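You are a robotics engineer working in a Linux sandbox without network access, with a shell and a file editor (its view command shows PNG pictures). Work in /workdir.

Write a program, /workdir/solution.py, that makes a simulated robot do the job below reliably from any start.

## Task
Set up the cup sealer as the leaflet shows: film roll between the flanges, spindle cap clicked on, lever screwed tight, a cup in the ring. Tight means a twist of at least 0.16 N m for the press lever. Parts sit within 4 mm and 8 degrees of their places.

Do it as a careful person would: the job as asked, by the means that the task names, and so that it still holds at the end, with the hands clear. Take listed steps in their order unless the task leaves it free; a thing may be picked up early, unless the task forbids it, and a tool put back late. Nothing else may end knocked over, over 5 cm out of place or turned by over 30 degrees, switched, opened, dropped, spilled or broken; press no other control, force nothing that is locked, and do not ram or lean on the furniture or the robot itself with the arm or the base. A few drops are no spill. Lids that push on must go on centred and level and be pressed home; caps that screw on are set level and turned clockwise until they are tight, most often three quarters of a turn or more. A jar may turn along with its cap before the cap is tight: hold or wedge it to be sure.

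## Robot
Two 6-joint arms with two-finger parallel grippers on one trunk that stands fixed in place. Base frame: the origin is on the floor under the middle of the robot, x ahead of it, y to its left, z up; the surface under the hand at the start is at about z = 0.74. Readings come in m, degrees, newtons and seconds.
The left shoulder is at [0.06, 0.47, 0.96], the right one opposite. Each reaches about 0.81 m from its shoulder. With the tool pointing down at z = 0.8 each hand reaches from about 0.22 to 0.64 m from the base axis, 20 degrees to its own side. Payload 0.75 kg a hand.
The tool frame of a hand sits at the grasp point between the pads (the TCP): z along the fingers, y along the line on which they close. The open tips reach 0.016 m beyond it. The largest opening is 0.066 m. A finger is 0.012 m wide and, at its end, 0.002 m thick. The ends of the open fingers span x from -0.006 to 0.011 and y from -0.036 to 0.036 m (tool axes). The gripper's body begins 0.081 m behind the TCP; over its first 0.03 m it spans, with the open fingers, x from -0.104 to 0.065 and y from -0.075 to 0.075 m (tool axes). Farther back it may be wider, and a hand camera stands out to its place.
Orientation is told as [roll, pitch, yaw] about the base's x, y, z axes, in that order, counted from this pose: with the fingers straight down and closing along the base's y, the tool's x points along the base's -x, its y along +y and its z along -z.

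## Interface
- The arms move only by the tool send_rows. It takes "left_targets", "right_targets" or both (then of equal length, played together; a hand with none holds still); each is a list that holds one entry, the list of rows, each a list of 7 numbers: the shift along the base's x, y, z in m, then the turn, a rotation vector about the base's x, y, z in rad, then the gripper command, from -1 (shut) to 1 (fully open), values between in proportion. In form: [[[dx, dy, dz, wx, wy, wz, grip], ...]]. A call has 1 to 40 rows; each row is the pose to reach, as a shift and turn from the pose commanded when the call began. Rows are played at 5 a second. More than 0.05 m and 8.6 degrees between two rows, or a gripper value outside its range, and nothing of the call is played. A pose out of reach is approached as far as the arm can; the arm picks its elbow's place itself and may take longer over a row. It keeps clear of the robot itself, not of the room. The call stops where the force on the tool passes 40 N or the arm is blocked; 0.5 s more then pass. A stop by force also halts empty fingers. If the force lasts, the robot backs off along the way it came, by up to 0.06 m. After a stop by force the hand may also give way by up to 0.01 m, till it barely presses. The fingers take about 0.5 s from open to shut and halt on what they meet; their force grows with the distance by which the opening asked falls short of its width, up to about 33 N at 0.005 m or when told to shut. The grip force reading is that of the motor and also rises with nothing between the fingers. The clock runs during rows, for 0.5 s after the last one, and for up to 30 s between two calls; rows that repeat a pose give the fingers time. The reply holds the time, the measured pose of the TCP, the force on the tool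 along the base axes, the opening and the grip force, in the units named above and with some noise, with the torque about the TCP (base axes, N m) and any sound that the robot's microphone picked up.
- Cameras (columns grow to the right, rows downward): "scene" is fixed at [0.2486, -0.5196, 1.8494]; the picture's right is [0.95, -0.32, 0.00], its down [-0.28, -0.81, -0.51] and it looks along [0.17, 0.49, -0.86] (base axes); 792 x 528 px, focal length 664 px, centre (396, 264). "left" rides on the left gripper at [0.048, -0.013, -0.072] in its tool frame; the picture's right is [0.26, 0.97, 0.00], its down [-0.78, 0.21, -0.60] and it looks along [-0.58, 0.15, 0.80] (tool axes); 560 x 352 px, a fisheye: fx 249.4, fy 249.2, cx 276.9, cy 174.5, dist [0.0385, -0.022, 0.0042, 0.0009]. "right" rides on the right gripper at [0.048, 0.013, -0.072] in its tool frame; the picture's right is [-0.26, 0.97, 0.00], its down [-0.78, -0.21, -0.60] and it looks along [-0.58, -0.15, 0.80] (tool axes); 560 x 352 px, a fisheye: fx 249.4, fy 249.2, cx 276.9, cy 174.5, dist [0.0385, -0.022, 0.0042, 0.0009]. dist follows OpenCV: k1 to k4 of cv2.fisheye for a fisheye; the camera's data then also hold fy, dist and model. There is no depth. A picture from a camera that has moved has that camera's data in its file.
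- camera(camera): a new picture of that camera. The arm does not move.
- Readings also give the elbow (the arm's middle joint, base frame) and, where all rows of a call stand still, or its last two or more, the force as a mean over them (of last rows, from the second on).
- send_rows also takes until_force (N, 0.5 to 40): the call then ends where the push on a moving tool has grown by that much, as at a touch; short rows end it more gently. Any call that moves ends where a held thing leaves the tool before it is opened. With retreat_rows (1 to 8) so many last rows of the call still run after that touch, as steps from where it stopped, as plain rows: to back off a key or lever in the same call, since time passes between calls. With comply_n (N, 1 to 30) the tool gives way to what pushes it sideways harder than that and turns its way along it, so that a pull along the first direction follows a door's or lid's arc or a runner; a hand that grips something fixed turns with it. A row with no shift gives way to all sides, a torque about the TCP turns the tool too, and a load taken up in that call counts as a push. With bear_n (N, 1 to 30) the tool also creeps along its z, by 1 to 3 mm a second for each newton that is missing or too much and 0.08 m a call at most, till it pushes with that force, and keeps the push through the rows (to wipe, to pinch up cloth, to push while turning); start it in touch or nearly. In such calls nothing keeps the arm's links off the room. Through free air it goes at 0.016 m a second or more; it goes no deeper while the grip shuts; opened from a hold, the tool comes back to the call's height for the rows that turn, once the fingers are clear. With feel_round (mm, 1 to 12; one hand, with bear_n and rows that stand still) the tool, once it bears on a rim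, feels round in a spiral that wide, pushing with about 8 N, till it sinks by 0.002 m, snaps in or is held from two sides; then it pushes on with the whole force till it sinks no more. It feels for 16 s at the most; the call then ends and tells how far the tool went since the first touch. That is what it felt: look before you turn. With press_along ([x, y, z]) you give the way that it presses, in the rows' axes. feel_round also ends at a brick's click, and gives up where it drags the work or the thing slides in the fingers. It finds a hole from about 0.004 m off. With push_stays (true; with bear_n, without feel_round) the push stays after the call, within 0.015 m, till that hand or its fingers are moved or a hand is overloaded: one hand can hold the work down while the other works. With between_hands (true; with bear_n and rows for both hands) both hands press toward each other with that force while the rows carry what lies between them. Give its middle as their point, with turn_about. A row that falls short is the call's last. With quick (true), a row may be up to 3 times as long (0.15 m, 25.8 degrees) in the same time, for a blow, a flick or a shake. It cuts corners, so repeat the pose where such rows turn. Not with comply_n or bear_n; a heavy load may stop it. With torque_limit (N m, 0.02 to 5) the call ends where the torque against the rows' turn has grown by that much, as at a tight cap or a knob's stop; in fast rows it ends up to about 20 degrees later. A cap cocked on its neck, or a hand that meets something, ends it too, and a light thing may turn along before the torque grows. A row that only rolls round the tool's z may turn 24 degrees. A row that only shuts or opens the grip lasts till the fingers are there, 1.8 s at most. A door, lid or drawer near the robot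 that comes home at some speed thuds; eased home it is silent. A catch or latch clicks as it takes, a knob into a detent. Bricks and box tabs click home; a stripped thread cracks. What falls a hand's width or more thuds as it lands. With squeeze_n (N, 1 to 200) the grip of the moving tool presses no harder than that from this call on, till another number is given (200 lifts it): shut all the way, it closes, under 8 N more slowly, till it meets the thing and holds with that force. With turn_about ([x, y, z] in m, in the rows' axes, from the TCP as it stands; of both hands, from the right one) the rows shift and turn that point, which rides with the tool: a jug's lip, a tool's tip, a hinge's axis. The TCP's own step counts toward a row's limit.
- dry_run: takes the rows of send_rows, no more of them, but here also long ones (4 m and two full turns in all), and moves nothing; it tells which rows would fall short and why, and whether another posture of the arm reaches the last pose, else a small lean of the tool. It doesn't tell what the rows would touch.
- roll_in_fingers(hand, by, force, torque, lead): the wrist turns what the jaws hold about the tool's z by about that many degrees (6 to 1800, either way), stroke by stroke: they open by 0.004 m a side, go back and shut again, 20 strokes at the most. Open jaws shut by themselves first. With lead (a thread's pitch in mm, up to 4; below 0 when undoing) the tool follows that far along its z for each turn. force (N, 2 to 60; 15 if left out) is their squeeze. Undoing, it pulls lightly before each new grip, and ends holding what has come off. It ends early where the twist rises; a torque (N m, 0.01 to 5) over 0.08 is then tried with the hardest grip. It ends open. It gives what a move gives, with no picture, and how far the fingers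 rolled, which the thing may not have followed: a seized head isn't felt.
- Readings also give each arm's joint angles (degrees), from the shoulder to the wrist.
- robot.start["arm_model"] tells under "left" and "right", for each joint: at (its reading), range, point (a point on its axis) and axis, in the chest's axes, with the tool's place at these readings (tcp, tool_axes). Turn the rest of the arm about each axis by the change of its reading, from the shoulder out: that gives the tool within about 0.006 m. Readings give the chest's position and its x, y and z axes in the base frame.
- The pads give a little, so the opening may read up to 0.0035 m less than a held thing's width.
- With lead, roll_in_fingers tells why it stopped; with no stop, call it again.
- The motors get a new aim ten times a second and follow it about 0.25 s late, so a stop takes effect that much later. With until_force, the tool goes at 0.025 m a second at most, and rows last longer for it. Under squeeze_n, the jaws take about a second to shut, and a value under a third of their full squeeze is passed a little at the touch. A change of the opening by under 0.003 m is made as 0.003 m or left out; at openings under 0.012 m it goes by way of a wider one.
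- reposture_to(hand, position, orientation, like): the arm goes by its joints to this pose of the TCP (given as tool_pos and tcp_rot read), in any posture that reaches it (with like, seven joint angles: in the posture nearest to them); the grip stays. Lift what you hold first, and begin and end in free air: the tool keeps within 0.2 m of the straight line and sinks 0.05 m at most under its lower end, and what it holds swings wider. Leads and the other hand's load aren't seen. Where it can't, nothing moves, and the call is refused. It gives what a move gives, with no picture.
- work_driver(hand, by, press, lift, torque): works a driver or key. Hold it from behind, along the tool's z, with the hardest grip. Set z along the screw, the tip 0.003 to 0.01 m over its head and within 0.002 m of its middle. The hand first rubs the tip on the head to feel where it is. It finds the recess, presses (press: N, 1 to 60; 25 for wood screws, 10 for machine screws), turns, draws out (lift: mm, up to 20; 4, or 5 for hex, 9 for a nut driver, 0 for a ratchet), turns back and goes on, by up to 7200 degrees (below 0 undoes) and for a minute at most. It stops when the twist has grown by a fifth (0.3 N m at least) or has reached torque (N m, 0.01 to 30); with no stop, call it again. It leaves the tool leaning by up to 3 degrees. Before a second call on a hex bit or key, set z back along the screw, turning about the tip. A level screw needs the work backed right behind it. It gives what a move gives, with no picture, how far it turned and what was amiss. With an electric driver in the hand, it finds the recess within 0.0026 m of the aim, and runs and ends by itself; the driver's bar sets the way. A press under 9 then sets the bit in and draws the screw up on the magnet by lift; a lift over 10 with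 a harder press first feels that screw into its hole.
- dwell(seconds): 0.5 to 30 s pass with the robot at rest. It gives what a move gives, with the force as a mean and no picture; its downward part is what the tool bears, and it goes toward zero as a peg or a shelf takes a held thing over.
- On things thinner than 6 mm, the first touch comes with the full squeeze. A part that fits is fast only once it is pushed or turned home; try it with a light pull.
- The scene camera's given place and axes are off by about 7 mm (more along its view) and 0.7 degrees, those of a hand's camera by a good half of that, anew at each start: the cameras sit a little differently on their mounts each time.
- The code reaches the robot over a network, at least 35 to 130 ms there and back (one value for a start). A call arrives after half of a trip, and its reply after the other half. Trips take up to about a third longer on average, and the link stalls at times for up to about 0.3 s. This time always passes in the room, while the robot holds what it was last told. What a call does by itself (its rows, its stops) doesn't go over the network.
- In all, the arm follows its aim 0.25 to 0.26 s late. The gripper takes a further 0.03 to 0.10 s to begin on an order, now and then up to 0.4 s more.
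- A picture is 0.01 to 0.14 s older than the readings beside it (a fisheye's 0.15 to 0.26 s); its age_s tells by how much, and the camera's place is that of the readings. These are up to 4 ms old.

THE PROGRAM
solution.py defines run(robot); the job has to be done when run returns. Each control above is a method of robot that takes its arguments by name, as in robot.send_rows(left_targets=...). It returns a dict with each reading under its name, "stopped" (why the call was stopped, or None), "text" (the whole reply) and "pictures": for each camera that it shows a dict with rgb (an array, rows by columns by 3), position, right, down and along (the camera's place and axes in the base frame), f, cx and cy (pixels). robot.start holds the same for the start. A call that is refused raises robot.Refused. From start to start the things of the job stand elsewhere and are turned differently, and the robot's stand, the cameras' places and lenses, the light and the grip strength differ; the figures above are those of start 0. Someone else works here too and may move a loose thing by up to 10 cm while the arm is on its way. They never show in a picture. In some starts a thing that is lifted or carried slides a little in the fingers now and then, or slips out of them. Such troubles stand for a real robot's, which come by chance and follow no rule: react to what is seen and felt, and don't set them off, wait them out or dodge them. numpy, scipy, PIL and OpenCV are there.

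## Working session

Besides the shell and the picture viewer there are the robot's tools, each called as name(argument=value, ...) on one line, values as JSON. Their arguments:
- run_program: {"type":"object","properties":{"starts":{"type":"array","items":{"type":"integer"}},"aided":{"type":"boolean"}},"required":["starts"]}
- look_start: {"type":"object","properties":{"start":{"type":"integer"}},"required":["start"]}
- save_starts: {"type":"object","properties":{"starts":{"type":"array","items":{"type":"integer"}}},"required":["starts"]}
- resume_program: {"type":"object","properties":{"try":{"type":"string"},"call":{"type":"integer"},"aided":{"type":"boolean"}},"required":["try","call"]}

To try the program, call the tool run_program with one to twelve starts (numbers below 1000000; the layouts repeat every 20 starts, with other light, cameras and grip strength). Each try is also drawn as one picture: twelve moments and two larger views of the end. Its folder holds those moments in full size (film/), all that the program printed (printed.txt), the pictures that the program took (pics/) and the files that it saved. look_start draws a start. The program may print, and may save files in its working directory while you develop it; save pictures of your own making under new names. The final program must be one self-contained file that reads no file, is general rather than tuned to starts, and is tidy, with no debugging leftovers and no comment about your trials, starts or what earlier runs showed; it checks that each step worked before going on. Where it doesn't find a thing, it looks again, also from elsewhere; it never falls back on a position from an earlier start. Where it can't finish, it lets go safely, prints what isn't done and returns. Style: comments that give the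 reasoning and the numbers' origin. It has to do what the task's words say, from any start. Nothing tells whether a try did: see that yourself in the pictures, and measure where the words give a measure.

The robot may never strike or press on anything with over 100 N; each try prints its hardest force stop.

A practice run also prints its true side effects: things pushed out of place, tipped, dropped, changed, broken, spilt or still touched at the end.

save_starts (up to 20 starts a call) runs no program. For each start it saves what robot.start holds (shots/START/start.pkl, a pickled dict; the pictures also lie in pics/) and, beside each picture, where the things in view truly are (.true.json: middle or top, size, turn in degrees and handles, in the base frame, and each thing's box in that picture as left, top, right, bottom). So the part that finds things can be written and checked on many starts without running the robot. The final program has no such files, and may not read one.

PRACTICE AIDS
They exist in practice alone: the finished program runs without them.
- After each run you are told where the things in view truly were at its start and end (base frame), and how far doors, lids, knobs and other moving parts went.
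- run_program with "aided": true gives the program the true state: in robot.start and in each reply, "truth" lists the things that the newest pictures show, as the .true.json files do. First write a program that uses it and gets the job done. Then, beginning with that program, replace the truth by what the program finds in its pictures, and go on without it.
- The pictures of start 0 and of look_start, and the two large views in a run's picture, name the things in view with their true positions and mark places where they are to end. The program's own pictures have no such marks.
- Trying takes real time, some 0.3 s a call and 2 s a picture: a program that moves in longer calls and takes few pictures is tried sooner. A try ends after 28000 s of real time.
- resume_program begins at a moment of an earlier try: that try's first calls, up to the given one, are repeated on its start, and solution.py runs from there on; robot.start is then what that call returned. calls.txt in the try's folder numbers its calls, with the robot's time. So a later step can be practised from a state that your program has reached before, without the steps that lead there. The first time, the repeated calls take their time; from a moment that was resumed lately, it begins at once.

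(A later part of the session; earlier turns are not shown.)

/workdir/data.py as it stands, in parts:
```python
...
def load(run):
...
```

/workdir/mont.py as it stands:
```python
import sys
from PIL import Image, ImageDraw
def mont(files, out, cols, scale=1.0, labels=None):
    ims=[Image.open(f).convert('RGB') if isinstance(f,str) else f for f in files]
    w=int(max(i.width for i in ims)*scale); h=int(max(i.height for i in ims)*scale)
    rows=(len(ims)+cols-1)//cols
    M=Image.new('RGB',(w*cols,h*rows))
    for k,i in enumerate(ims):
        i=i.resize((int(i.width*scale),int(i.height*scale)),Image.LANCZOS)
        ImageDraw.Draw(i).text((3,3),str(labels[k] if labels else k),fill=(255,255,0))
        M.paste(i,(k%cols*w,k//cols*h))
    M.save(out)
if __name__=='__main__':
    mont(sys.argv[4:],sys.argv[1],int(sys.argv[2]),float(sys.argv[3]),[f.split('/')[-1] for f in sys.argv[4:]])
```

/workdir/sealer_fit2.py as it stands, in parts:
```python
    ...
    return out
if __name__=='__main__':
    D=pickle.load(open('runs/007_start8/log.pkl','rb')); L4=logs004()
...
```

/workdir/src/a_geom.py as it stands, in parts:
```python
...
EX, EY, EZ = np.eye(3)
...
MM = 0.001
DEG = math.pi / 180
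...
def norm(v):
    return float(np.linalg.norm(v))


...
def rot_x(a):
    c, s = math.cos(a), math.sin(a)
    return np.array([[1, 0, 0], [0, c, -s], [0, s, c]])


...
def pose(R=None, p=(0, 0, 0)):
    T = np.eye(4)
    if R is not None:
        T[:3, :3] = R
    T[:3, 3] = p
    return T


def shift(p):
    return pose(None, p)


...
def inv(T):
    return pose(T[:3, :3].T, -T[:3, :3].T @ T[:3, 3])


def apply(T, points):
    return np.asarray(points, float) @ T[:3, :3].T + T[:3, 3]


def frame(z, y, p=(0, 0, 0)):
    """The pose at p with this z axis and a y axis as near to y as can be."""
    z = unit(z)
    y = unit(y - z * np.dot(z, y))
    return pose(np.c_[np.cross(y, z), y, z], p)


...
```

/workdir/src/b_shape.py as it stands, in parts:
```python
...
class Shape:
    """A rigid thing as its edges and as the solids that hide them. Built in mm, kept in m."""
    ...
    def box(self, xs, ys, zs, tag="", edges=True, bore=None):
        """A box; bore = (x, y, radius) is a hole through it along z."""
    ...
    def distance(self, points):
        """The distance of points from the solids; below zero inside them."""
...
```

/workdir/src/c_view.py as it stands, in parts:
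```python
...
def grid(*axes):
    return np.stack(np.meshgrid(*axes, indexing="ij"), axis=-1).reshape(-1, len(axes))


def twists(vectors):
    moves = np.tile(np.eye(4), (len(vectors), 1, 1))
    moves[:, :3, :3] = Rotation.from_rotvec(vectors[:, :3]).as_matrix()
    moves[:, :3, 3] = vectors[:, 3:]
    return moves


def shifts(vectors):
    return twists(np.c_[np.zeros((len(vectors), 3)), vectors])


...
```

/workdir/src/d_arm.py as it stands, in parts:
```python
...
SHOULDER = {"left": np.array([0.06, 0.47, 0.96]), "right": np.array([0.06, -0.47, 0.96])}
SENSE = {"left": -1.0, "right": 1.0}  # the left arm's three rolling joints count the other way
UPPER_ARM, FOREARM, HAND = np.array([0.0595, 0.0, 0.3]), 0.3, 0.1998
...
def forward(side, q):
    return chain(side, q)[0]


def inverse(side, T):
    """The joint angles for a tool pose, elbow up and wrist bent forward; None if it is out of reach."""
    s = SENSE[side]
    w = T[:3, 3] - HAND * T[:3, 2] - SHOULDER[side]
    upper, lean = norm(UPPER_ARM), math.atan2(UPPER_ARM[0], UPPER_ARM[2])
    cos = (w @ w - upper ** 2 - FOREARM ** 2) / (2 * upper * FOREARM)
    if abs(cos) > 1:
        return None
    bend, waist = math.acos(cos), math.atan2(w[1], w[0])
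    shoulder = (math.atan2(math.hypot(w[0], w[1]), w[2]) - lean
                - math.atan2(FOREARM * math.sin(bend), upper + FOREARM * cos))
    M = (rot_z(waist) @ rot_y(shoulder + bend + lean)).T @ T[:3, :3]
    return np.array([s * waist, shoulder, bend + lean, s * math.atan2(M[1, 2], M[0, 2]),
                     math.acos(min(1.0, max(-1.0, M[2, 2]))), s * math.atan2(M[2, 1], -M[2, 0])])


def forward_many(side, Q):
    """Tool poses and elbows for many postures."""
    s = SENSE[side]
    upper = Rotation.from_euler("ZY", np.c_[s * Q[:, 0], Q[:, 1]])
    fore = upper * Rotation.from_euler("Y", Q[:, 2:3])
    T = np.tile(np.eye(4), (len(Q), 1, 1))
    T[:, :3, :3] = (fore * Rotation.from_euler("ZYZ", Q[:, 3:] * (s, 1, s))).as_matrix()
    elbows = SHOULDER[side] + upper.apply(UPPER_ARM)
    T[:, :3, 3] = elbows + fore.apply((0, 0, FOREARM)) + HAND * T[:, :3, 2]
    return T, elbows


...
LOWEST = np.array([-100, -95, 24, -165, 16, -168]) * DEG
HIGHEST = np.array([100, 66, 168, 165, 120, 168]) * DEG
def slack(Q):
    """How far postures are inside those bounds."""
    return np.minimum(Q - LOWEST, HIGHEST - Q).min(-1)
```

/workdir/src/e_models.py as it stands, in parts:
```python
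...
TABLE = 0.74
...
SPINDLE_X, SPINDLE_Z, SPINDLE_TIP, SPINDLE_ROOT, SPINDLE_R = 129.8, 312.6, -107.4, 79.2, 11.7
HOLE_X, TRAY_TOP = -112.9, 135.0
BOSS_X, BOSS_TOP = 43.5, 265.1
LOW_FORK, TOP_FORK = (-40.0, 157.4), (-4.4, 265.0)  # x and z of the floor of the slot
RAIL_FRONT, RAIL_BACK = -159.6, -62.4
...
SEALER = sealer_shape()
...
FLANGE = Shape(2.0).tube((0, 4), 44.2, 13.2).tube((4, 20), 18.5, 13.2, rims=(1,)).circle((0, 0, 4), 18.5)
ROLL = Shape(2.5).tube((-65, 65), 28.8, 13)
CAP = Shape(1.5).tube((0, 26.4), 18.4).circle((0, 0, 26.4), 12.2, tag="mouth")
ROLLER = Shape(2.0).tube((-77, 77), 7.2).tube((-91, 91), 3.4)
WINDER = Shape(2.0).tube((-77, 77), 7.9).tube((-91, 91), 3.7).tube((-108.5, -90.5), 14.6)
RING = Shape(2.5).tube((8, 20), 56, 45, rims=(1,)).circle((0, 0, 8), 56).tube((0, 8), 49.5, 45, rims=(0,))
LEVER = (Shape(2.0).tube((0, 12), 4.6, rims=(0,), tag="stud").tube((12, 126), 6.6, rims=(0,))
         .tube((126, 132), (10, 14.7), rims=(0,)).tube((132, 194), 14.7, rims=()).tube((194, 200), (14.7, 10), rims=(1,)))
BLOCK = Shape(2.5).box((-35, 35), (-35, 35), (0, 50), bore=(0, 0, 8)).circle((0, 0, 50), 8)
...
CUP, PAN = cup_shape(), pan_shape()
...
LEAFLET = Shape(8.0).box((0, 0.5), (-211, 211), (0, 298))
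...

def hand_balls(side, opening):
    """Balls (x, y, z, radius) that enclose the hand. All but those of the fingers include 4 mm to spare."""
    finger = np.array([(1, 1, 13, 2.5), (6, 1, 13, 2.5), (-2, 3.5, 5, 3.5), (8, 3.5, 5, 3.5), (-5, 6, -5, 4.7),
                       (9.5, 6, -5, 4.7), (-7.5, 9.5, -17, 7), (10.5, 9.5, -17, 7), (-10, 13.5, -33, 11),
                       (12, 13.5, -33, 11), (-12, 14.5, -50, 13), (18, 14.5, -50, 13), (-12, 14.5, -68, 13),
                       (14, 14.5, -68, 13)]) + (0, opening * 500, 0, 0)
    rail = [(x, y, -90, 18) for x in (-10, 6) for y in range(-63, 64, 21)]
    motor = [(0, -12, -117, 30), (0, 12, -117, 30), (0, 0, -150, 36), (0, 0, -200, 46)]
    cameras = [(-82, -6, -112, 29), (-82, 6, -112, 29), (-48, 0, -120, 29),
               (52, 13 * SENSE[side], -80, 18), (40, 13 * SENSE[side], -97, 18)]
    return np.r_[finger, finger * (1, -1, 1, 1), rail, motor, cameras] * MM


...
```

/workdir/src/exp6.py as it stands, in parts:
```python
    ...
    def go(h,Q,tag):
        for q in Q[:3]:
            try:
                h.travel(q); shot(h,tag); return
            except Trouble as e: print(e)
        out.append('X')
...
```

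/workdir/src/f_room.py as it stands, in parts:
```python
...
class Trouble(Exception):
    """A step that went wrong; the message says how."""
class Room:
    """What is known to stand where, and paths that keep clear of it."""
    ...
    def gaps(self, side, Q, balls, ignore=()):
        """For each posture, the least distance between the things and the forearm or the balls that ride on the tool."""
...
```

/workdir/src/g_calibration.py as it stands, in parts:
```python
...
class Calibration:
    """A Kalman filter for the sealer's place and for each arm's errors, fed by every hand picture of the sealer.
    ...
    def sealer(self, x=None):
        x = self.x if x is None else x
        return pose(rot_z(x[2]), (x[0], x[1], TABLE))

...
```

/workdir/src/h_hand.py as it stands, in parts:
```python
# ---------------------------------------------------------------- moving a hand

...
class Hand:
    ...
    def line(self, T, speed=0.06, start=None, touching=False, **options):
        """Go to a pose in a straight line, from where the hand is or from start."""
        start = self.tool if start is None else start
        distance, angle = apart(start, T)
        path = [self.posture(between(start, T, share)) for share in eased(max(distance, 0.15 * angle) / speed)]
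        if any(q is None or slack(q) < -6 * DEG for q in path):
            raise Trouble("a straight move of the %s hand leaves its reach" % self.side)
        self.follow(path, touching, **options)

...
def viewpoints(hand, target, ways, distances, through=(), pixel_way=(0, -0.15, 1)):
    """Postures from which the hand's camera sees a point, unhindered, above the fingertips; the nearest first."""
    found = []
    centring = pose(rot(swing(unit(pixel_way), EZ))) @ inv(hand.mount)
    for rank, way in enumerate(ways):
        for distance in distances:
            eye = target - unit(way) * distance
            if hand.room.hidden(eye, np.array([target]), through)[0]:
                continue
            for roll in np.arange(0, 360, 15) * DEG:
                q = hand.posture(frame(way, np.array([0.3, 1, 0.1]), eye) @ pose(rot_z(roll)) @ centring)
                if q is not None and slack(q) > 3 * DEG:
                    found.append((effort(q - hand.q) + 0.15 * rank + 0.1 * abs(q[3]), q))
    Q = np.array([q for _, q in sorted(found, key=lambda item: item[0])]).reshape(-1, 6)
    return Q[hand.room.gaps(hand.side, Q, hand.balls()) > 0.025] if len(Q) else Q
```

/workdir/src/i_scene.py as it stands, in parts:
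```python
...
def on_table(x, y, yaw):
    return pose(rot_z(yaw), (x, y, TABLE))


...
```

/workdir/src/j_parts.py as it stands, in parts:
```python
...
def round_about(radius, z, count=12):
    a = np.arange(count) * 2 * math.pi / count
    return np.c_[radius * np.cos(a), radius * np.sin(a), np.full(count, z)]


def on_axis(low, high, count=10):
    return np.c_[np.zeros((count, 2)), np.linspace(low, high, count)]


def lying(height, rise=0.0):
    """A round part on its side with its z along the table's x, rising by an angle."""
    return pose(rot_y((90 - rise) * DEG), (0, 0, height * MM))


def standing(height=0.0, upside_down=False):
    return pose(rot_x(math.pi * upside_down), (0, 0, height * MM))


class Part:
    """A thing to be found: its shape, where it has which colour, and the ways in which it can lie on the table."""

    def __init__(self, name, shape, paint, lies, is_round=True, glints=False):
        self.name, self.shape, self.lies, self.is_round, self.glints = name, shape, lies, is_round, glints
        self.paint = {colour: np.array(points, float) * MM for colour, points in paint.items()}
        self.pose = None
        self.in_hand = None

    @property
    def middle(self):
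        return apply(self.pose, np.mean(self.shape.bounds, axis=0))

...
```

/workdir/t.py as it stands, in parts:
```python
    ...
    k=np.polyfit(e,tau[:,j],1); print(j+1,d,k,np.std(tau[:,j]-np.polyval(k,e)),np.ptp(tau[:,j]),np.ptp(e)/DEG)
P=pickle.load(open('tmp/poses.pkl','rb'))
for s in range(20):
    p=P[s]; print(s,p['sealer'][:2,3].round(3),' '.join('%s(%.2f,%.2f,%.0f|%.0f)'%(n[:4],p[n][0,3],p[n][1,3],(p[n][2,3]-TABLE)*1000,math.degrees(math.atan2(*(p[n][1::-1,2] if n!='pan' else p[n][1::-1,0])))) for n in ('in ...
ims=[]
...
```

View /workdir/tmp/a.png

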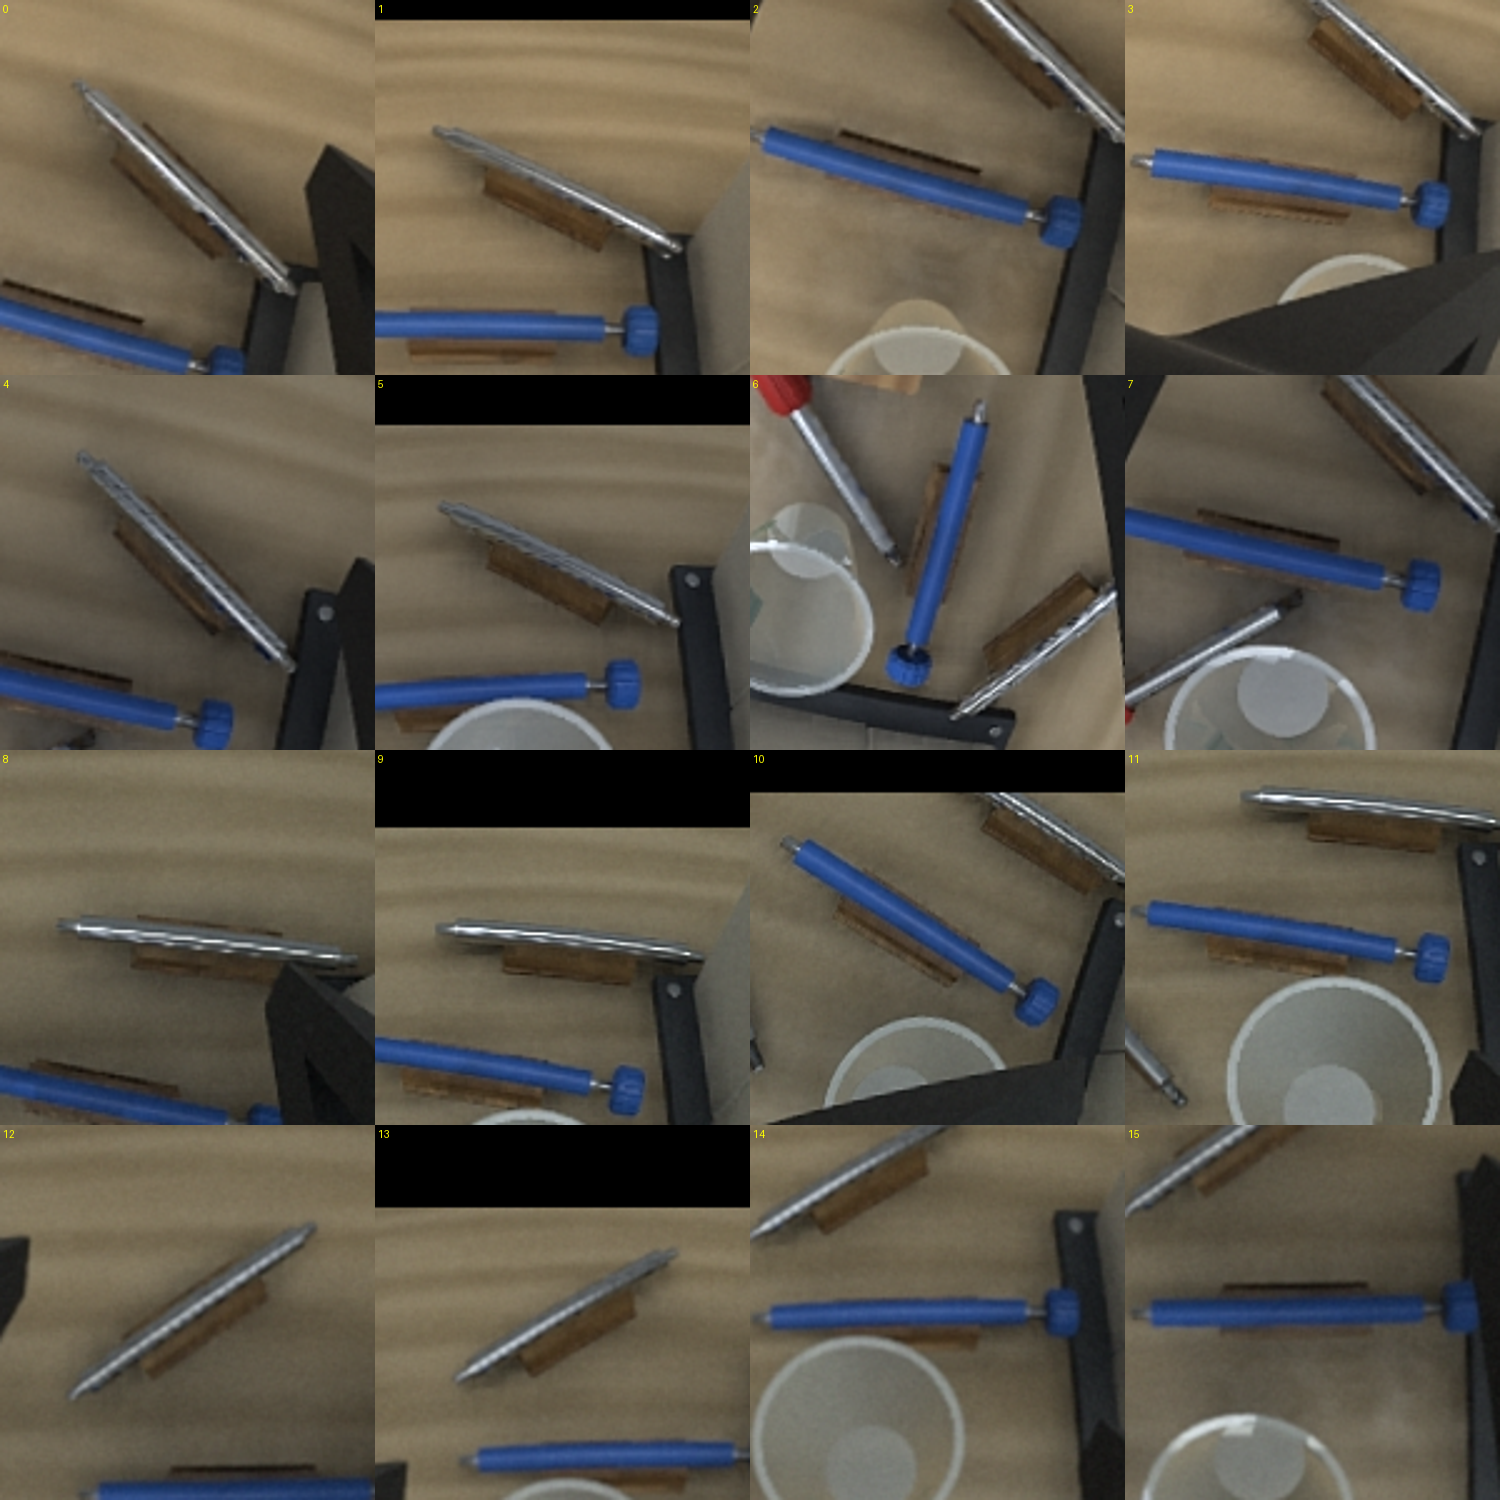

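```bash
cd /workdir && export OMP_NUM_THREADS=1 OPENBLAS_NUM_THREADS=1 && cp -r src tmp/src_ctx3 && python3 - <<'E'
import re
p='src/d_arm.py'; s=open(p).read()
a=s.index('def inverse(side, T):'); b=s.index('def forward_many')
s=s[:a]+'''def inverse(side, T):
    """The joint angles for tool poses, elbow up and wrist bent forward. Out of reach, the elbow comes out straight."""
    s = SENSE[side]
    x, y, z = np.moveaxis(T[..., :3, 3] - HAND * T[..., :3, 2] - SHOULDER[side], -1, 0)
    upper, lean = norm(UPPER_ARM), math.atan2(UPPER_ARM[0], UPPER_ARM[2])
    cos = np.clip((x * x + y * y + z * z - upper ** 2 - FOREARM ** 2) / (2 * upper * FOREARM), -1, 1)
    bend, waist = np.arccos(cos), np.arctan2(y, x)
    shoulder = np.arctan2(np.hypot(x, y), z) - lean - np.arctan2(FOREARM * np.sin(bend), upper + FOREARM * cos)
    forearm = Rotation.from_euler("ZY", np.c_[np.ravel(waist), np.ravel(shoulder + bend + lean)])
    M = forearm.inv().as_matrix().reshape(T[..., :3, :3].shape) @ T[..., :3, :3]
    return np.stack([s * waist, shoulder, bend + lean, s * np.arctan2(M[..., 1, 2], M[..., 0, 2]),
                     np.arccos(np.clip(M[..., 2, 2], -1, 1)), s * np.arctan2(M[..., 2, 1], -M[..., 2, 0])], axis=-1)


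'''+s[b:]
open(p,'w').write(s)
p='src/h_hand.py'; s=open(p).read()
s=s.replace("if any(q is None or slack(q) < -6 * DEG for q in path):","if slack(np.array(path)).min() < -6 * DEG:").replace("if q is not None and slack(q) > 3 * DEG:","if slack(q) > 3 * DEG:")
open(p,'w').write(s)
E
cat > src/k_kit.py <<'E'
# ---------------------------------------------------------------- how each part is held and where it belongs

class Grips:
    """Tool poses in a part's frame that all meet the same width. Each option is (the point between the pads that
    lies `reach` short of the fingertips, the way the fingers point, the line on which they close, reach, cost)."""

    def __init__(self, width, opening, options):
        self.width, self.opening = width * MM, opening * MM
        self.poses = np.array([frame(along, side * np.array(across, float), np.array(point) * MM) @ shift((0, 0, reach * MM - TIP))
                               for point, along, across, reach, _ in options for side in (-1, 1)])
        self.costs = np.repeat([option[-1] for option in options], 2)


def leaning(way, toward, degrees):
    return math.cos(degrees * DEG) * np.array(way) + math.sin(degrees * DEG) * np.array(toward)


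def across_axis(width, opening, heights, leans, reaches):
    """Grips across a round part's axis. heights and reaches map to their costs; a lean is toward the part's z."""
    return Grips(width, opening, [((0, 0, z), leaning(-EX, EZ, lean), EY, reach, heights[z] + reaches[reach] + 0.001 * abs(lean))
                                  for z in heights for lean in leans for reach in reaches])


class Seat:
    """A part's place in the sealer's frame and the way it goes in. Distances count back from the place: at `mouth`
    the part meets what takes it, and from `safe` on it stays there when let go."""

    def __init__(self, place, way, mouth, safe=0.0):
        self.place, self.way, self.mouth, self.safe = place, np.array(way, float), mouth * MM, safe * MM

    def short_by(self, distance):
        return shift(-self.way * distance) @ self.place


def on_spindle(y, length, outward=False, safe=None):
    """A seat on the spindle for a part whose origin comes to y and whose leading face lies `length` beyond that."""
    place = frame(-EY if outward else EY, EZ, np.array([SPINDLE_X, y, SPINDLE_Z]) * MM)
    mouth = y + length - SPINDLE_TIP
    return Seat(place, EY, mouth, 0 if safe is None else mouth - safe)


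def in_forks(fork):
    return Seat(frame(EY, EZ, np.array([fork[0], 0, fork[1] + 3.7]) * MM), -EZ, 15)


def upright(x, z):
    return shift(np.array([x, 0, z]) * MM)


def make_parts():
    """The parts in the leaflet's order. The first way of lying is the one on its rest, the others are those after a fall."""
    def flange(name, seat):
        part = Part(name, FLANGE, {"orange": np.r_[round_about(34, 2, 16), round_about(15, 13, 6)]},
                    [lying(47.7, -2), standing(), standing(20, True)], rest=(44, 120, 26))
        return part.goes(seat, Grips(4, 26, [((r, 0, 2), leaning(-EX, EY, lean), EZ, 12, 0.015 * (r - 31))
                                             for r in (31, 34, 37, 40) for lean in range(-75, 76, 15)]))

    def rod(width):
        return across_axis(width, width + 14, {0: 0, -25: 0.1, 25: 0.1, -58: 0.35, 58: 0.35}, range(-45, 46, 15),
                           {3: 0.4, 5: 0.2, 9: 0})

    roll = Part("film roll", ROLL, {"film": np.r_[on_axis(-58, 58) + (0, 16, 0), on_axis(-58, 58) - (0, 16, 0)],
                                    "teal": on_axis(-15, 25, 4)}, [lying(36), lying(28.5)], rest=(100, 56, 12))
    cap = Part("cap", CAP, {"black": np.r_[round_about(10, 6, 6), round_about(10, 20, 6)]}, [lying(28), lying(19)], rest=(40, 44, 12))
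    roller = Part("roller", ROLLER, {"grey": on_axis(-85, 85, 16)}, [lying(26), lying(8)], rest=(90, 34, 20), glints=True)
    winder = Part("winder", WINDER, {"blue": np.r_[on_axis(-72, 72, 12), round_about(8, -100, 6)]}, [lying(26), lying(11, -2.3)],
                  rest=(90, 34, 20))
    pan = Part("pan", PAN, {"grey": np.r_[grid((-38, -13, 13, 38), (-42, -14, 14, 42), [5]), grid([-51], (-16, 0, 16), [31])]},
               [standing()], is_round=False)
    ring = Part("ring", RING, {"grey": round_about(50.5, 20, 24)}, [standing()])
    cup = Part("cup", CUP, {"grey": np.r_[round_about(46, 104, 16), on_axis(5, 95, 5), round_about(25, 50, 8)]}, [standing()])
    lever = Part("lever", LEVER, {"red": on_axis(135, 192, 6), "grey": on_axis(52, 120, 6)}, [lying(7, 3), standing(4)], glints=True)
    leans = range(-60, 61, 10)
    return [
        flange("inner flange", on_spindle(SPINDLE_ROOT - 20, 20, safe=28)),
        roll.goes(on_spindle(SPINDLE_ROOT - 85, 65, safe=90),
                  across_axis(57.5, 66, {0: 0, -15: 0.1, 15: 0.1, -30: 0.25, 30: 0.25}, range(-50, 51, 10), {14: 0})),
        flange("outer flange", on_spindle(SPINDLE_ROOT - 150, 0, True, safe=24)),
        cap.goes(on_spindle(SPINDLE_ROOT - 196.4, 26.4), across_axis(37, 56, {12: 0}, range(10, 71, 10), {7: 0.1, 11: 0})),
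        roller.goes(in_forks(LOW_FORK), rod(15)),
        winder.goes(in_forks(TOP_FORK), rod(16)),
        pan.goes(Seat(upright(RAIL_BACK - 47, 12.5), EX, 55, 52),
                 Grips(2.5, 22, [((-51, 0, 26), leaning(-EZ, EY, lean), EX, 7, 0) for lean in leans]),
                 Grips(49, 66, [((-51, 0, 26), leaning(-EZ, EX, lean), EY, 6, 0.1) for lean in leans]),
                 Grips(2, 18, [((x, y, 13), leaning(-EZ, EX, lean), EY, 4, 0.2)
                               for x in (-30, -10) for y in (-48.5, 48.5) for lean in leans])),
        ring.goes(Seat(upright(HOLE_X, TRAY_TOP - 8), -EZ, 8),
                  Grips(11, 30, [((50.5, 0, 17), leaning(-EZ, EY, lean), EX, 5, 0.003 * abs(lean)) for lean in range(-45, 46, 15)])),
        cup.goes(Seat(upright(HOLE_X, TRAY_TOP + 12 - 102), -EZ, 102, 12),
                 Grips(4, 24, [((46, 0, 102), leaning(-EZ, EY, lean), EX, 7, 0.003 * abs(lean)) for lean in range(-45, 46, 15)])),
        lever.goes(Seat(upright(BOSS_X, BOSS_TOP - 12), -EZ, 12, 10),
                   across_axis(29.4, 50, {142: 0, 160: 0.1, 180: 0.2}, range(-60, 1, 10), {7: 0.15, 11: 0}),
                   across_axis(13.2, 30, {85: 0, 108: 0}, range(-60, 1, 10), {5: 0.2, 8: 0.05}))]


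def make_block():
    return Part("block", BLOCK, {"brown": grid((-27, -9, 9, 27), (-27, -9, 9, 27), [48])}, [standing()], is_round=False)


E
cat > src/l_plan.py <<'E'
# ---------------------------------------------------------------- choosing a grip

STAND_OFF, LIFT, RUN_UP = 0.06, 0.06, 0.03  # back from a grip, up from the table, and before a seat's mouth


def comfort(hand, runs, opening, ignore=()):
    """How well an arm manages runs of tool poses: 1 with 10 degrees to spare at every joint and 10 mm all round
    (4 mm for the fingers), below 0 not at all."""
    Q = hand.posture(runs)
    rating = np.minimum(slack(Q).min(-1) / (10 * DEG), 2.0)
    rating[np.abs(np.diff(Q, axis=-2)).max((-1, -2), initial=0) > 60 * DEG] = -1
    balls = hand_balls(hand.side, opening)
    balls[:FINGER_BALLS, 3] -= 6 * MM
    for k in range(Q.shape[-2]):
        good = rating > 0
        if good.any():
            rating[good] = np.minimum(rating[good], hand.room.gaps(hand.side, Q[good][:, k], balls, ignore) / 0.01)
    return rating


def backed(tools):
    """Runs that lead to these tool poses along the fingers."""
    return tools[..., None, :, :] @ shifts(np.outer((0, 0.3, 0.6, 1), (0, 0, -STAND_OFF)))


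def spun(part, poses):
    """The poses at every turn about a round part's axis, along a new first dimension."""
    angles = np.arange(0, 360, 10) * DEG if part.is_round else [0.0]
    return twists(np.outer(angles, (0, 0, 1, 0, 0, 0)))[:, None] @ poses


def rate_picking(hand, part, grips):
    tools = part.pose @ spun(part, grips.poses)
    lifted = shifts(np.outer((0.5, 1), EZ * LIFT)) @ tools[..., None, :, :]
    return np.minimum(comfort(hand, backed(tools), grips.opening), comfort(hand, lifted, grips.width, (part.name,)))


def rate_placing(hand, part, in_part, width, start, end):
    """For tool poses in the part's frame: the comfort of taking it from `start` to `end` short of its seat and leaving it."""
    places = np.array([hand.calibration.sealer() @ part.seat.short_by(d) for d in np.linspace(start, end, 4)])
    runs = places @ in_part[..., None, :, :]
    return np.minimum(comfort(hand, runs, width, (part.name,)), comfort(hand, backed(runs[..., -1, :, :]), width + 0.008, (part.name,)))


def choose_grip(hands, part):
    """The hand, the family of grips and the tool pose in the part's frame that best serve both picking and placing."""
    options = []
    for hand in hands:
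        for grips in part.grips:
            picking = rate_picking(hand, part, grips)
            usable = np.flatnonzero(picking.max(0) > 0)
            if len(usable):
                in_part = spun(part, grips.poses[usable])
                placing = rate_placing(hand, part, in_part, grips.width, part.seat.mouth + RUN_UP, part.seat.safe).max(0)
                picking = picking[:, usable]
                worst = np.minimum(picking.max(0), placing)
                ratings = np.where(worst > 0, np.minimum(worst, 1) + 0.05 * (picking.max(0) + placing) - grips.costs[usable], -9)
                k = ratings.argmax()
                options.append((ratings[k], hand, grips, in_part[picking[:, k].argmax(), k], (picking[:, k].max(), placing[k], grips.costs[usable][k])))
    if not options or max(o[0] for o in options) < -1:
        raise Trouble("no grip serves for the %s" % part.name)
    return max(options, key=lambda option: option[0])


E
python3 - <<'E'
p='/workdir/src/j_parts.py'; s=open(p).read()
s=s.replace('''    def __init__(self, name, shape, paint, lies, is_round=True, glints=False):
        self.name, self.shape, self.lies, self.is_round, self.glints = name, shape, lies, is_round, glints
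        self.paint = {colour: np.array(points, float) * MM for colour, points in paint.items()}
        self.pose = None
        self.in_hand = None
''','''    def __init__(self, name, shape, paint, lies, rest=None, is_round=True, glints=False):
        self.name, self.shape, self.lies, self.is_round, self.glints = name, shape, lies, is_round, glints
        self.paint = {colour: np.array(points, float) * MM for colour, points in paint.items()}
        self.rest = rest  # length, width and height of the wooden rest on which it comes
        self.pose = self.in_hand = self.seat = self.grips = None

    def goes(self, seat, *grips):
        self.seat, self.grips = seat, grips
        return self

    def its_rest(self):
        """The rest under the part as (shape, pose), or None if the part lies too low to be on one."""
        if self.rest is None or self.pose[2, 3] - TABLE < self.lies[0][2, 3] - 5 * MM:
            return None
        length, width, height = self.rest
        return (Shape().box((-length / 2, length / 2), (-width / 2, width / 2), (0, height), edges=False),
                on_table(*self.middle[:2], math.atan2(self.pose[1, 2], self.pose[0, 2])))
''')
open(p,'w').write(s)
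p='/workdir/src/e_models.py'; s=open(p).read()
s=s.replace('''def hand_balls(side, opening):''','''TIP = 0.016  # the fingertips reach this far beyond the TCP
FINGER_BALLS = 28  # so many of the hand's balls, the first ones, are those of the fingers


def hand_balls(side, opening):''')
open(p,'w').write(s)
E
cat > plantest.py <<'E'
from dev import *
P=pickle.load(open('tmp/poses.pkl','rb'))
class FH:
    def __init__(s,side,room,cal): s.side,s.room,s.calibration=side,room,cal
    def posture(s,T): return inverse(s.side,T)
def setup(s):
    p=P[s]; S=p['sealer']; cal=Calibration(S[0,3],S[1,3],math.atan2(S[1,0],S[0,0])); room=Room()
    room.things['sealer']=(SEALER,S); room.things['leaflet']=(LEAFLET,p['leaflet']); room.things['block']=(BLOCK,p['block'])
    parts=make_parts(); p=dict(p)
    if p['inner flange'][1,2]<0: p['inner flange'],p['outer flange']=p['outer flange'],p['inner flange']
    for q in parts:
        q.pose=p[q.name].copy()
        if q.name in('film roll','cap') and q.pose[1,2]<0:
            m=np.mean(q.shape.bounds,axis=0); q.pose=q.pose@shift(m)@pose(rot_x(math.pi))@shift(-m)
        if q.name not in('lever',): q.pose[2,3]=TABLE+q.lies[0][2,3]
        room.things[q.name]=(q.shape,q.pose)
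        if q.its_rest(): room.things[q.name+' rest']=q.its_rest()
    return parts,room,cal,[FH(x,room,cal) for x in('left','right')]
if __name__=='__main__':
  for s in map(int,sys.argv[1:]):
    parts,room,cal,hands=setup(s); out=[]; t=time.time()
    for q in parts:
        try:
            r,h,g,G,info=choose_grip(hands,q); out.append('%s %s%d %.1f/%.1f/%.2f'%(q.name[:4],h.side[0],q.grips.index(g),*info))
        except Trouble as e: out.append(q.name[:4]+' ---------')
        room.things[q.name]=(q.shape,cal.sealer()@q.seat.place)
    print('%2d'%s,' |'.join(out),'%.0fs'%(time.time()-t),flush=True)
E
(python3 plantest.py 0 1 2 3 4 5 6 7 8 9 > tmp/o1 2>&1 & python3 plantest.py 10 11 12 13 14 15 16 17 18 19 > tmp/o2 2>&1; wait); cat tmp/o1 tmp/o2
```

```text
 0 inne r0 1.2/1.2/0.04 |film r0 0.9/1.2/0.02 |oute r0 1.4/1.0/0.09 |cap r0 1.4/1.3/0.01 |roll l0 1.0/1.6/0.36 |wind l0 1.3/1.9/0.35 |pan --------- |ring l0 1.3/1.1/0.00 |cup l0 1.1/1.2/0.00 |leve l0 1.6/2.0/0.00 14s
 1 inne r0 1.3/2.0/0.00 |film r0 0.9/2.0/0.01 |oute r0 1.6/1.0/0.09 |cap r0 1.1/1.2/0.04 |roll l0 1.2/1.5/0.35 |wind l0 1.3/1.8/0.35 |pan --------- |ring l0 1.3/1.1/0.00 |cup l0 1.1/1.2/0.00 |leve l0 1.1/2.0/0.04 12s
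 2 inne r0 1.3/2.0/0.00 |film r0 0.9/2.0/0.01 |oute r0 1.5/1.0/0.09 |cap r0 1.3/1.3/0.01 |roll l0 1.3/1.5/0.35 |wind l0 1.3/1.5/0.35 |pan l1 0.6/0.2/0.10 |ring l0 1.3/1.1/0.00 |cup l0 1.1/1.2/0.00 |leve l1 1.1/2.0/0.20 9s
 3 inne r0 1.3/0.2/0.14 |film r0 0.9/1.4/0.12 |oute --------- |cap r0 1.3/1.3/0.01 |roll l0 1.0/1.5/0.35 |wind l0 1.3/1.9/0.35 |pan --------- |ring l0 1.3/1.1/0.00 |cup l0 1.1/1.2/0.00 |leve l1 1.0/2.0/0.05 10s
 4 inne r0 1.1/1.0/0.00 |film r0 0.9/1.0/0.01 |oute r0 1.5/1.1/0.09 |cap r0 1.4/1.3/0.01 |roll l0 1.2/1.4/0.36 |wind l0 1.3/1.9/0.35 |pan l1 1.1/0.2/0.10 |ring l0 1.3/1.1/0.00 |cup l0 1.1/1.2/0.00 |leve l0 1.0/2.0/0.03 12s
 5 inne r0 1.1/1.3/0.00 |film r0 0.9/1.0/0.01 |oute r0 1.5/1.1/0.09 |cap r0 1.3/1.3/0.01 |roll l0 0.8/1.0/0.36 |wind l0 1.3/1.9/0.35 |pan l1 0.1/0.2/0.10 |ring l0 1.3/1.1/0.00 |cup l0 1.1/1.2/0.00 |leve l1 0.9/2.0/0.06 10s
 6 inne r0 1.5/0.6/0.14 |film r0 0.9/1.6/0.12 |oute r0 1.4/0.3/0.14 |cap r0 1.3/1.3/0.01 |roll l0 0.6/1.4/0.36 |wind l0 1.3/1.9/0.35 |pan l1 1.1/0.2/0.10 |ring l0 1.3/1.1/0.00 |cup l0 1.1/1.2/0.00 |leve l0 1.0/2.0/0.15 9s
 7 inne r0 1.1/1.2/0.00 |film r0 0.9/1.0/0.01 |oute r0 1.5/1.1/0.09 |cap r0 1.0/1.3/0.01 |roll l0 1.3/1.0/0.36 |wind l0 1.0/1.6/0.36 |pan l1 1.3/0.2/0.10 |ring l0 1.3/1.1/0.00 |cup l0 1.1/1.2/0.00 |leve l0 1.0/1.8/0.04 10s
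 8 inne r0 1.3/2.0/0.00 |film r0 0.9/2.0/0.01 |oute r0 1.5/1.0/0.09 |cap r0 1.3/1.3/0.01 |roll l0 0.7/1.0/0.35 |wind l0 1.3/1.5/0.35 |pan l1 1.3/0.2/0.10 |ring l0 1.3/1.1/0.00 |cup l0 1.1/1.2/0.00 |leve l1 1.0/2.0/0.05 9s
 9 inne r0 1.6/0.8/0.14 |film r0 0.9/1.1/0.04 |oute r0 1.5/0.5/0.14 |cap r0 1.3/1.3/0.01 |roll l0 0.2/1.7/0.36 |wind l0 1.3/1.9/0.35 |pan l1 1.3/0.2/0.10 |ring l0 1.3/1.1/0.00 |cup l0 1.1/1.2/0.00 |leve l0 1.6/2.0/0.00 11s
10 inne r0 1.5/0.6/0.14 |film r0 0.9/1.5/0.12 |oute --------- |cap r0 1.3/1.3/0.01 |roll l0 1.3/1.5/0.35 |wind l0 1.3/1.9/0.35 |pan --------- |ring l0 1.3/1.1/0.00 |cup l0 1.1/1.2/0.00 |leve l0 1.1/2.0/0.16 10s
11 inne r0 1.4/0.4/0.14 |film r0 0.9/1.5/0.12 |oute --------- |cap r0 1.3/1.3/0.01 |roll l0 0.8/1.4/0.36 |wind l0 1.3/1.9/0.35 |pan l1 1.3/0.2/0.10 |ring l0 1.3/1.1/0.00 |cup l0 1.1/1.2/0.00 |leve l0 1.0/2.0/0.03 10s
12 inne r0 1.5/0.6/0.14 |film r0 0.9/1.5/0.12 |oute r0 1.4/0.3/0.14 |cap r0 1.3/1.3/0.01 |roll l0 1.1/1.6/0.36 |wind l0 1.3/1.9/0.35 |pan --------- |ring l0 1.3/1.1/0.00 |cup l0 1.1/1.2/0.00 |leve l0 1.0/2.0/0.03 11s
13 inne r0 1.5/0.6/0.14 |film r0 0.9/1.0/0.04 |oute r0 1.4/0.2/0.14 |cap r0 1.3/1.3/0.01 |roll l0 0.9/1.4/0.36 |wind l0 1.3/1.9/0.35 |pan l1 1.3/0.2/0.10 |ring l0 1.3/1.1/0.00 |cup l0 1.1/1.2/0.00 |leve l0 1.1/2.0/0.15 9s
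14 inne r0 1.0/0.4/0.14 |film r0 0.9/1.5/0.12 |oute --------- |cap r0 1.0/1.3/0.01 |roll l0 0.9/0.5/0.36 |wind l0 1.1/1.9/0.35 |pan l1 0.6/0.2/0.10 |ring l0 1.3/1.1/0.00 |cup l0 1.1/1.2/0.00 |leve l0 1.6/2.0/0.00 10s
15 inne r0 0.2/0.2/0.09 |film r0 0.9/1.3/0.15 |oute --------- |cap r0 1.3/1.3/0.01 |roll l0 0.9/1.4/0.36 |wind l0 0.9/2.0/0.24 |pan --------- |ring l0 1.3/1.1/0.00 |cup l0 1.1/1.2/0.00 |leve l1 1.0/2.0/0.07 10s
16 inne r0 1.4/0.6/0.14 |film r0 0.9/1.5/0.12 |oute r0 1.4/0.1/0.14 |cap r0 1.0/1.3/0.01 |roll l0 1.3/1.5/0.35 |wind l0 1.1/1.9/0.35 |pan l1 1.3/0.2/0.10 |ring l0 1.3/1.1/0.00 |cup l0 1.1/1.2/0.00 |leve l1 1.2/2.0/0.20 11s
17 inne r0 1.5/0.5/0.14 |film r0 0.9/1.5/0.12 |oute --------- |cap r0 1.3/1.3/0.01 |roll l0 1.3/1.5/0.35 |wind l0 1.3/1.9/0.35 |pan l1 1.0/0.2/0.10 |ring l0 1.3/1.1/0.00 |cup l0 1.1/1.2/0.00 |leve l0 1.0/2.0/0.03 12s
18 inne r0 1.1/1.5/0.00 |film r0 0.9/1.5/0.02 |oute r0 1.5/1.0/0.09 |cap r0 1.3/1.3/0.01 |roll l0 1.0/1.6/0.36 |wind l0 1.3/1.9/0.35 |pan l1 1.3/0.2/0.10 |ring l0 1.3/1.1/0.00 |cup l0 1.1/1.1/0.00 |leve l1 1.0/2.0/0.05 11s
19 inne r0 1.5/0.6/0.14 |film r0 0.9/1.6/0.12 |oute r0 1.4/0.3/0.14 |cap r0 1.3/1.3/0.01 |roll l0 1.3/1.5/0.35 |wind l0 1.3/1.9/0.35 |pan l1 1.3/0.2/0.10 |ring l0 1.3/1.1/0.00 |cup l0 1.1/1.2/0.00 |leve l0 1.1/2.0/0.04 11s
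```

```bash
cd /workdir && export OMP_NUM_THREADS=1 OPENBLAS_NUM_THREADS=1 && cat > t.py <<'E'
from plantest import *
def why(hand,T,opening,ignore=()):
    q=hand.posture(T); sl=np.minimum(q-LOWEST,HIGHEST-q)/DEG
    b=hand_balls(hand.side,opening); c=apply(T,b[:,:3]); best=(9,)
    for n,(sh,P) in hand.room.things.items():
        if n in ignore: continue
        d=sh.distance(apply(inv(P),c))-b[:,3]; k=d[:28].argmin(); j=28+d[28:].argmin()
        best=min(best,(d[k]+.006,n,'finger'),(d[j],n,(b[j]*1000).round().tolist()))
    return 'q%d slack %.0f gap %.0f %s %s'%(sl.argmin()+1,sl.min(),best[0]*1000,*best[1:])
if __name__=='__main__':
  for s in (0,12):
    parts,room,cal,hands=setup(s); pan=parts[6]; h=hands[0]
    for n in('roller',): room.things[n]=(ROLLER,cal.sealer()@parts[4].seat.place)
    for fam in (0,1):
      g=pan.grips[fam]
      for i,G in enumerate(g.poses):
        r=[comfort(h,(cal.sealer()@pan.seat.short_by(d)@G)[None,None],g.width,('pan',))[0] for d in (.052,.0)]
        pk=rate_picking(h,pan,g)[0,i]
        if r[0]>-.7: print(s,fam,i//2*10-60,i%2,'pick %.1f'%pk,np.round(r,1),why(h,cal.sealer()@pan.seat.short_by(.052)@G,g.width,('pan',)),'|',why(h,cal.sealer()@pan.seat.short_by(0)@G,g.width,('pan',)))
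E
python3 t.py
```

```text
0 0 -60 1 pick -0.7 [-0.7 -1.6] q6 slack -7 gap -33 furniture [6.0, -63.0, -90.0, 18.0] | q6 slack 0 gap -16 sealer [-48.0, 0.0, -120.0, 29.0]
0 0 -30 0 pick -0.0 [-0.1 -1.7] q5 slack -1 gap -17 sealer [6.0, -63.0, -90.0, 18.0] | q5 slack 4 gap -17 sealer [0.0, -12.0, -117.0, 30.0]
0 0 -30 1 pick -0.3 [-0.1 -1.9] q5 slack -1 gap -19 sealer [-10.0, 42.0, -90.0, 18.0] | q5 slack 4 gap -19 sealer [-10.0, 0.0, -90.0, 18.0]
0 0 60 0 pick 0.6 [-0.3 -0.9] q2 slack -3 gap -33 furniture [6.0, 63.0, -90.0, 18.0] | q2 slack -9 gap -16 sealer [-48.0, 0.0, -120.0, 29.0]
0 0 60 1 pick -1.5 [-0.3 -0.9] q2 slack -3 gap -37 furniture [-10.0, -63.0, -90.0, 18.0] | q2 slack -9 gap -18 sealer [52.0, -13.0, -80.0, 18.0]
0 1 0 1 pick -1.2 [ 0.4 -1.5] q5 slack 29 gap 4 sealer [-48.0, 0.0, -120.0, 29.0] | q5 slack 32 gap -15 sealer [-10.0, -63.0, -90.0, 18.0]
0 1 10 1 pick -1.2 [ 0.2 -1.4] q5 slack 25 gap 2 furniture [52.0, -13.0, -80.0, 18.0] | q5 slack 26 gap -14 sealer [-10.0, -63.0, -90.0, 18.0]
0 1 20 0 pick -2.4 [-0.2 -0.7] q1 slack 24 gap -2 furniture [-82.0, -6.0, -112.0, 29.0] | q5 slack 23 gap -7 sealer [6.0, -42.0, -90.0, 18.0]
12 0 -60 0 pick -1.3 [-0.1 -1.8] q2 slack 32 gap -1 furniture [-82.0, -6.0, -112.0, 29.0] | q2 slack 30 gap -18 sealer [52.0, -13.0, -80.0, 18.0]
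12 0 -60 1 pick 0.1 [ 0.  -1.6] q6 slack 0 gap 7 sealer [-48.0, 0.0, -120.0, 29.0] | q6 slack 8 gap -16 sealer [-48.0, 0.0, -120.0, 29.0]
12 0 -50 0 pick 1.2 [-0.  -1.6] q5 slack 22 gap -0 sealer [0.0, -12.0, -117.0, 30.0] | q5 slack 22 gap -16 sealer [52.0, -13.0, -80.0, 18.0]
12 0 -50 1 pick 0.4 [-0. -1.] q6 slack 11 gap -0 sealer [0.0, 12.0, -117.0, 30.0] | q6 slack 21 gap -10 sealer [0.0, 12.0, -117.0, 30.0]
12 0 50 0 pick -0.6 [-0.  -0.6] q2 slack 1 gap -0 sealer [0.0, -12.0, -117.0, 30.0] | q2 slack -6 gap -10 sealer [0.0, -12.0, -117.0, 30.0]
12 0 50 1 pick -0.1 [-0.  -0.6] q2 slack 1 gap -0 sealer [0.0, 12.0, -117.0, 30.0] | q2 slack -6 gap -17 sealer [52.0, -13.0, -80.0, 18.0]
12 1 0 1 pick 0.9 [ 0.5 -1.5] q5 slack 32 gap 4 sealer [-48.0, 0.0, -120.0, 29.0] | q2 slack 32 gap -15 sealer [-10.0, -63.0, -90.0, 18.0]
12 1 10 1 pick -0.2 [ 1.  -1.4] q5 slack 26 gap 10 sealer [-82.0, 6.0, -112.0, 29.0] | q5 slack 28 gap -14 sealer [-10.0, -63.0, -90.0, 18.0]
12 1 20 0 pick -0.4 [-0.2 -0.7] q5 slack 23 gap -2 furniture [-82.0, -6.0, -112.0, 29.0] | q5 slack 23 gap -7 sealer [6.0, -63.0, -90.0, 18.0]
12 1 20 1 pick -0.4 [-0.4 -1.1] q5 slack 23 gap -4 furniture [52.0, -13.0, -80.0, 18.0] | q5 slack 23 gap -11 sealer [-10.0, 0.0, -90.0, 18.0]
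```

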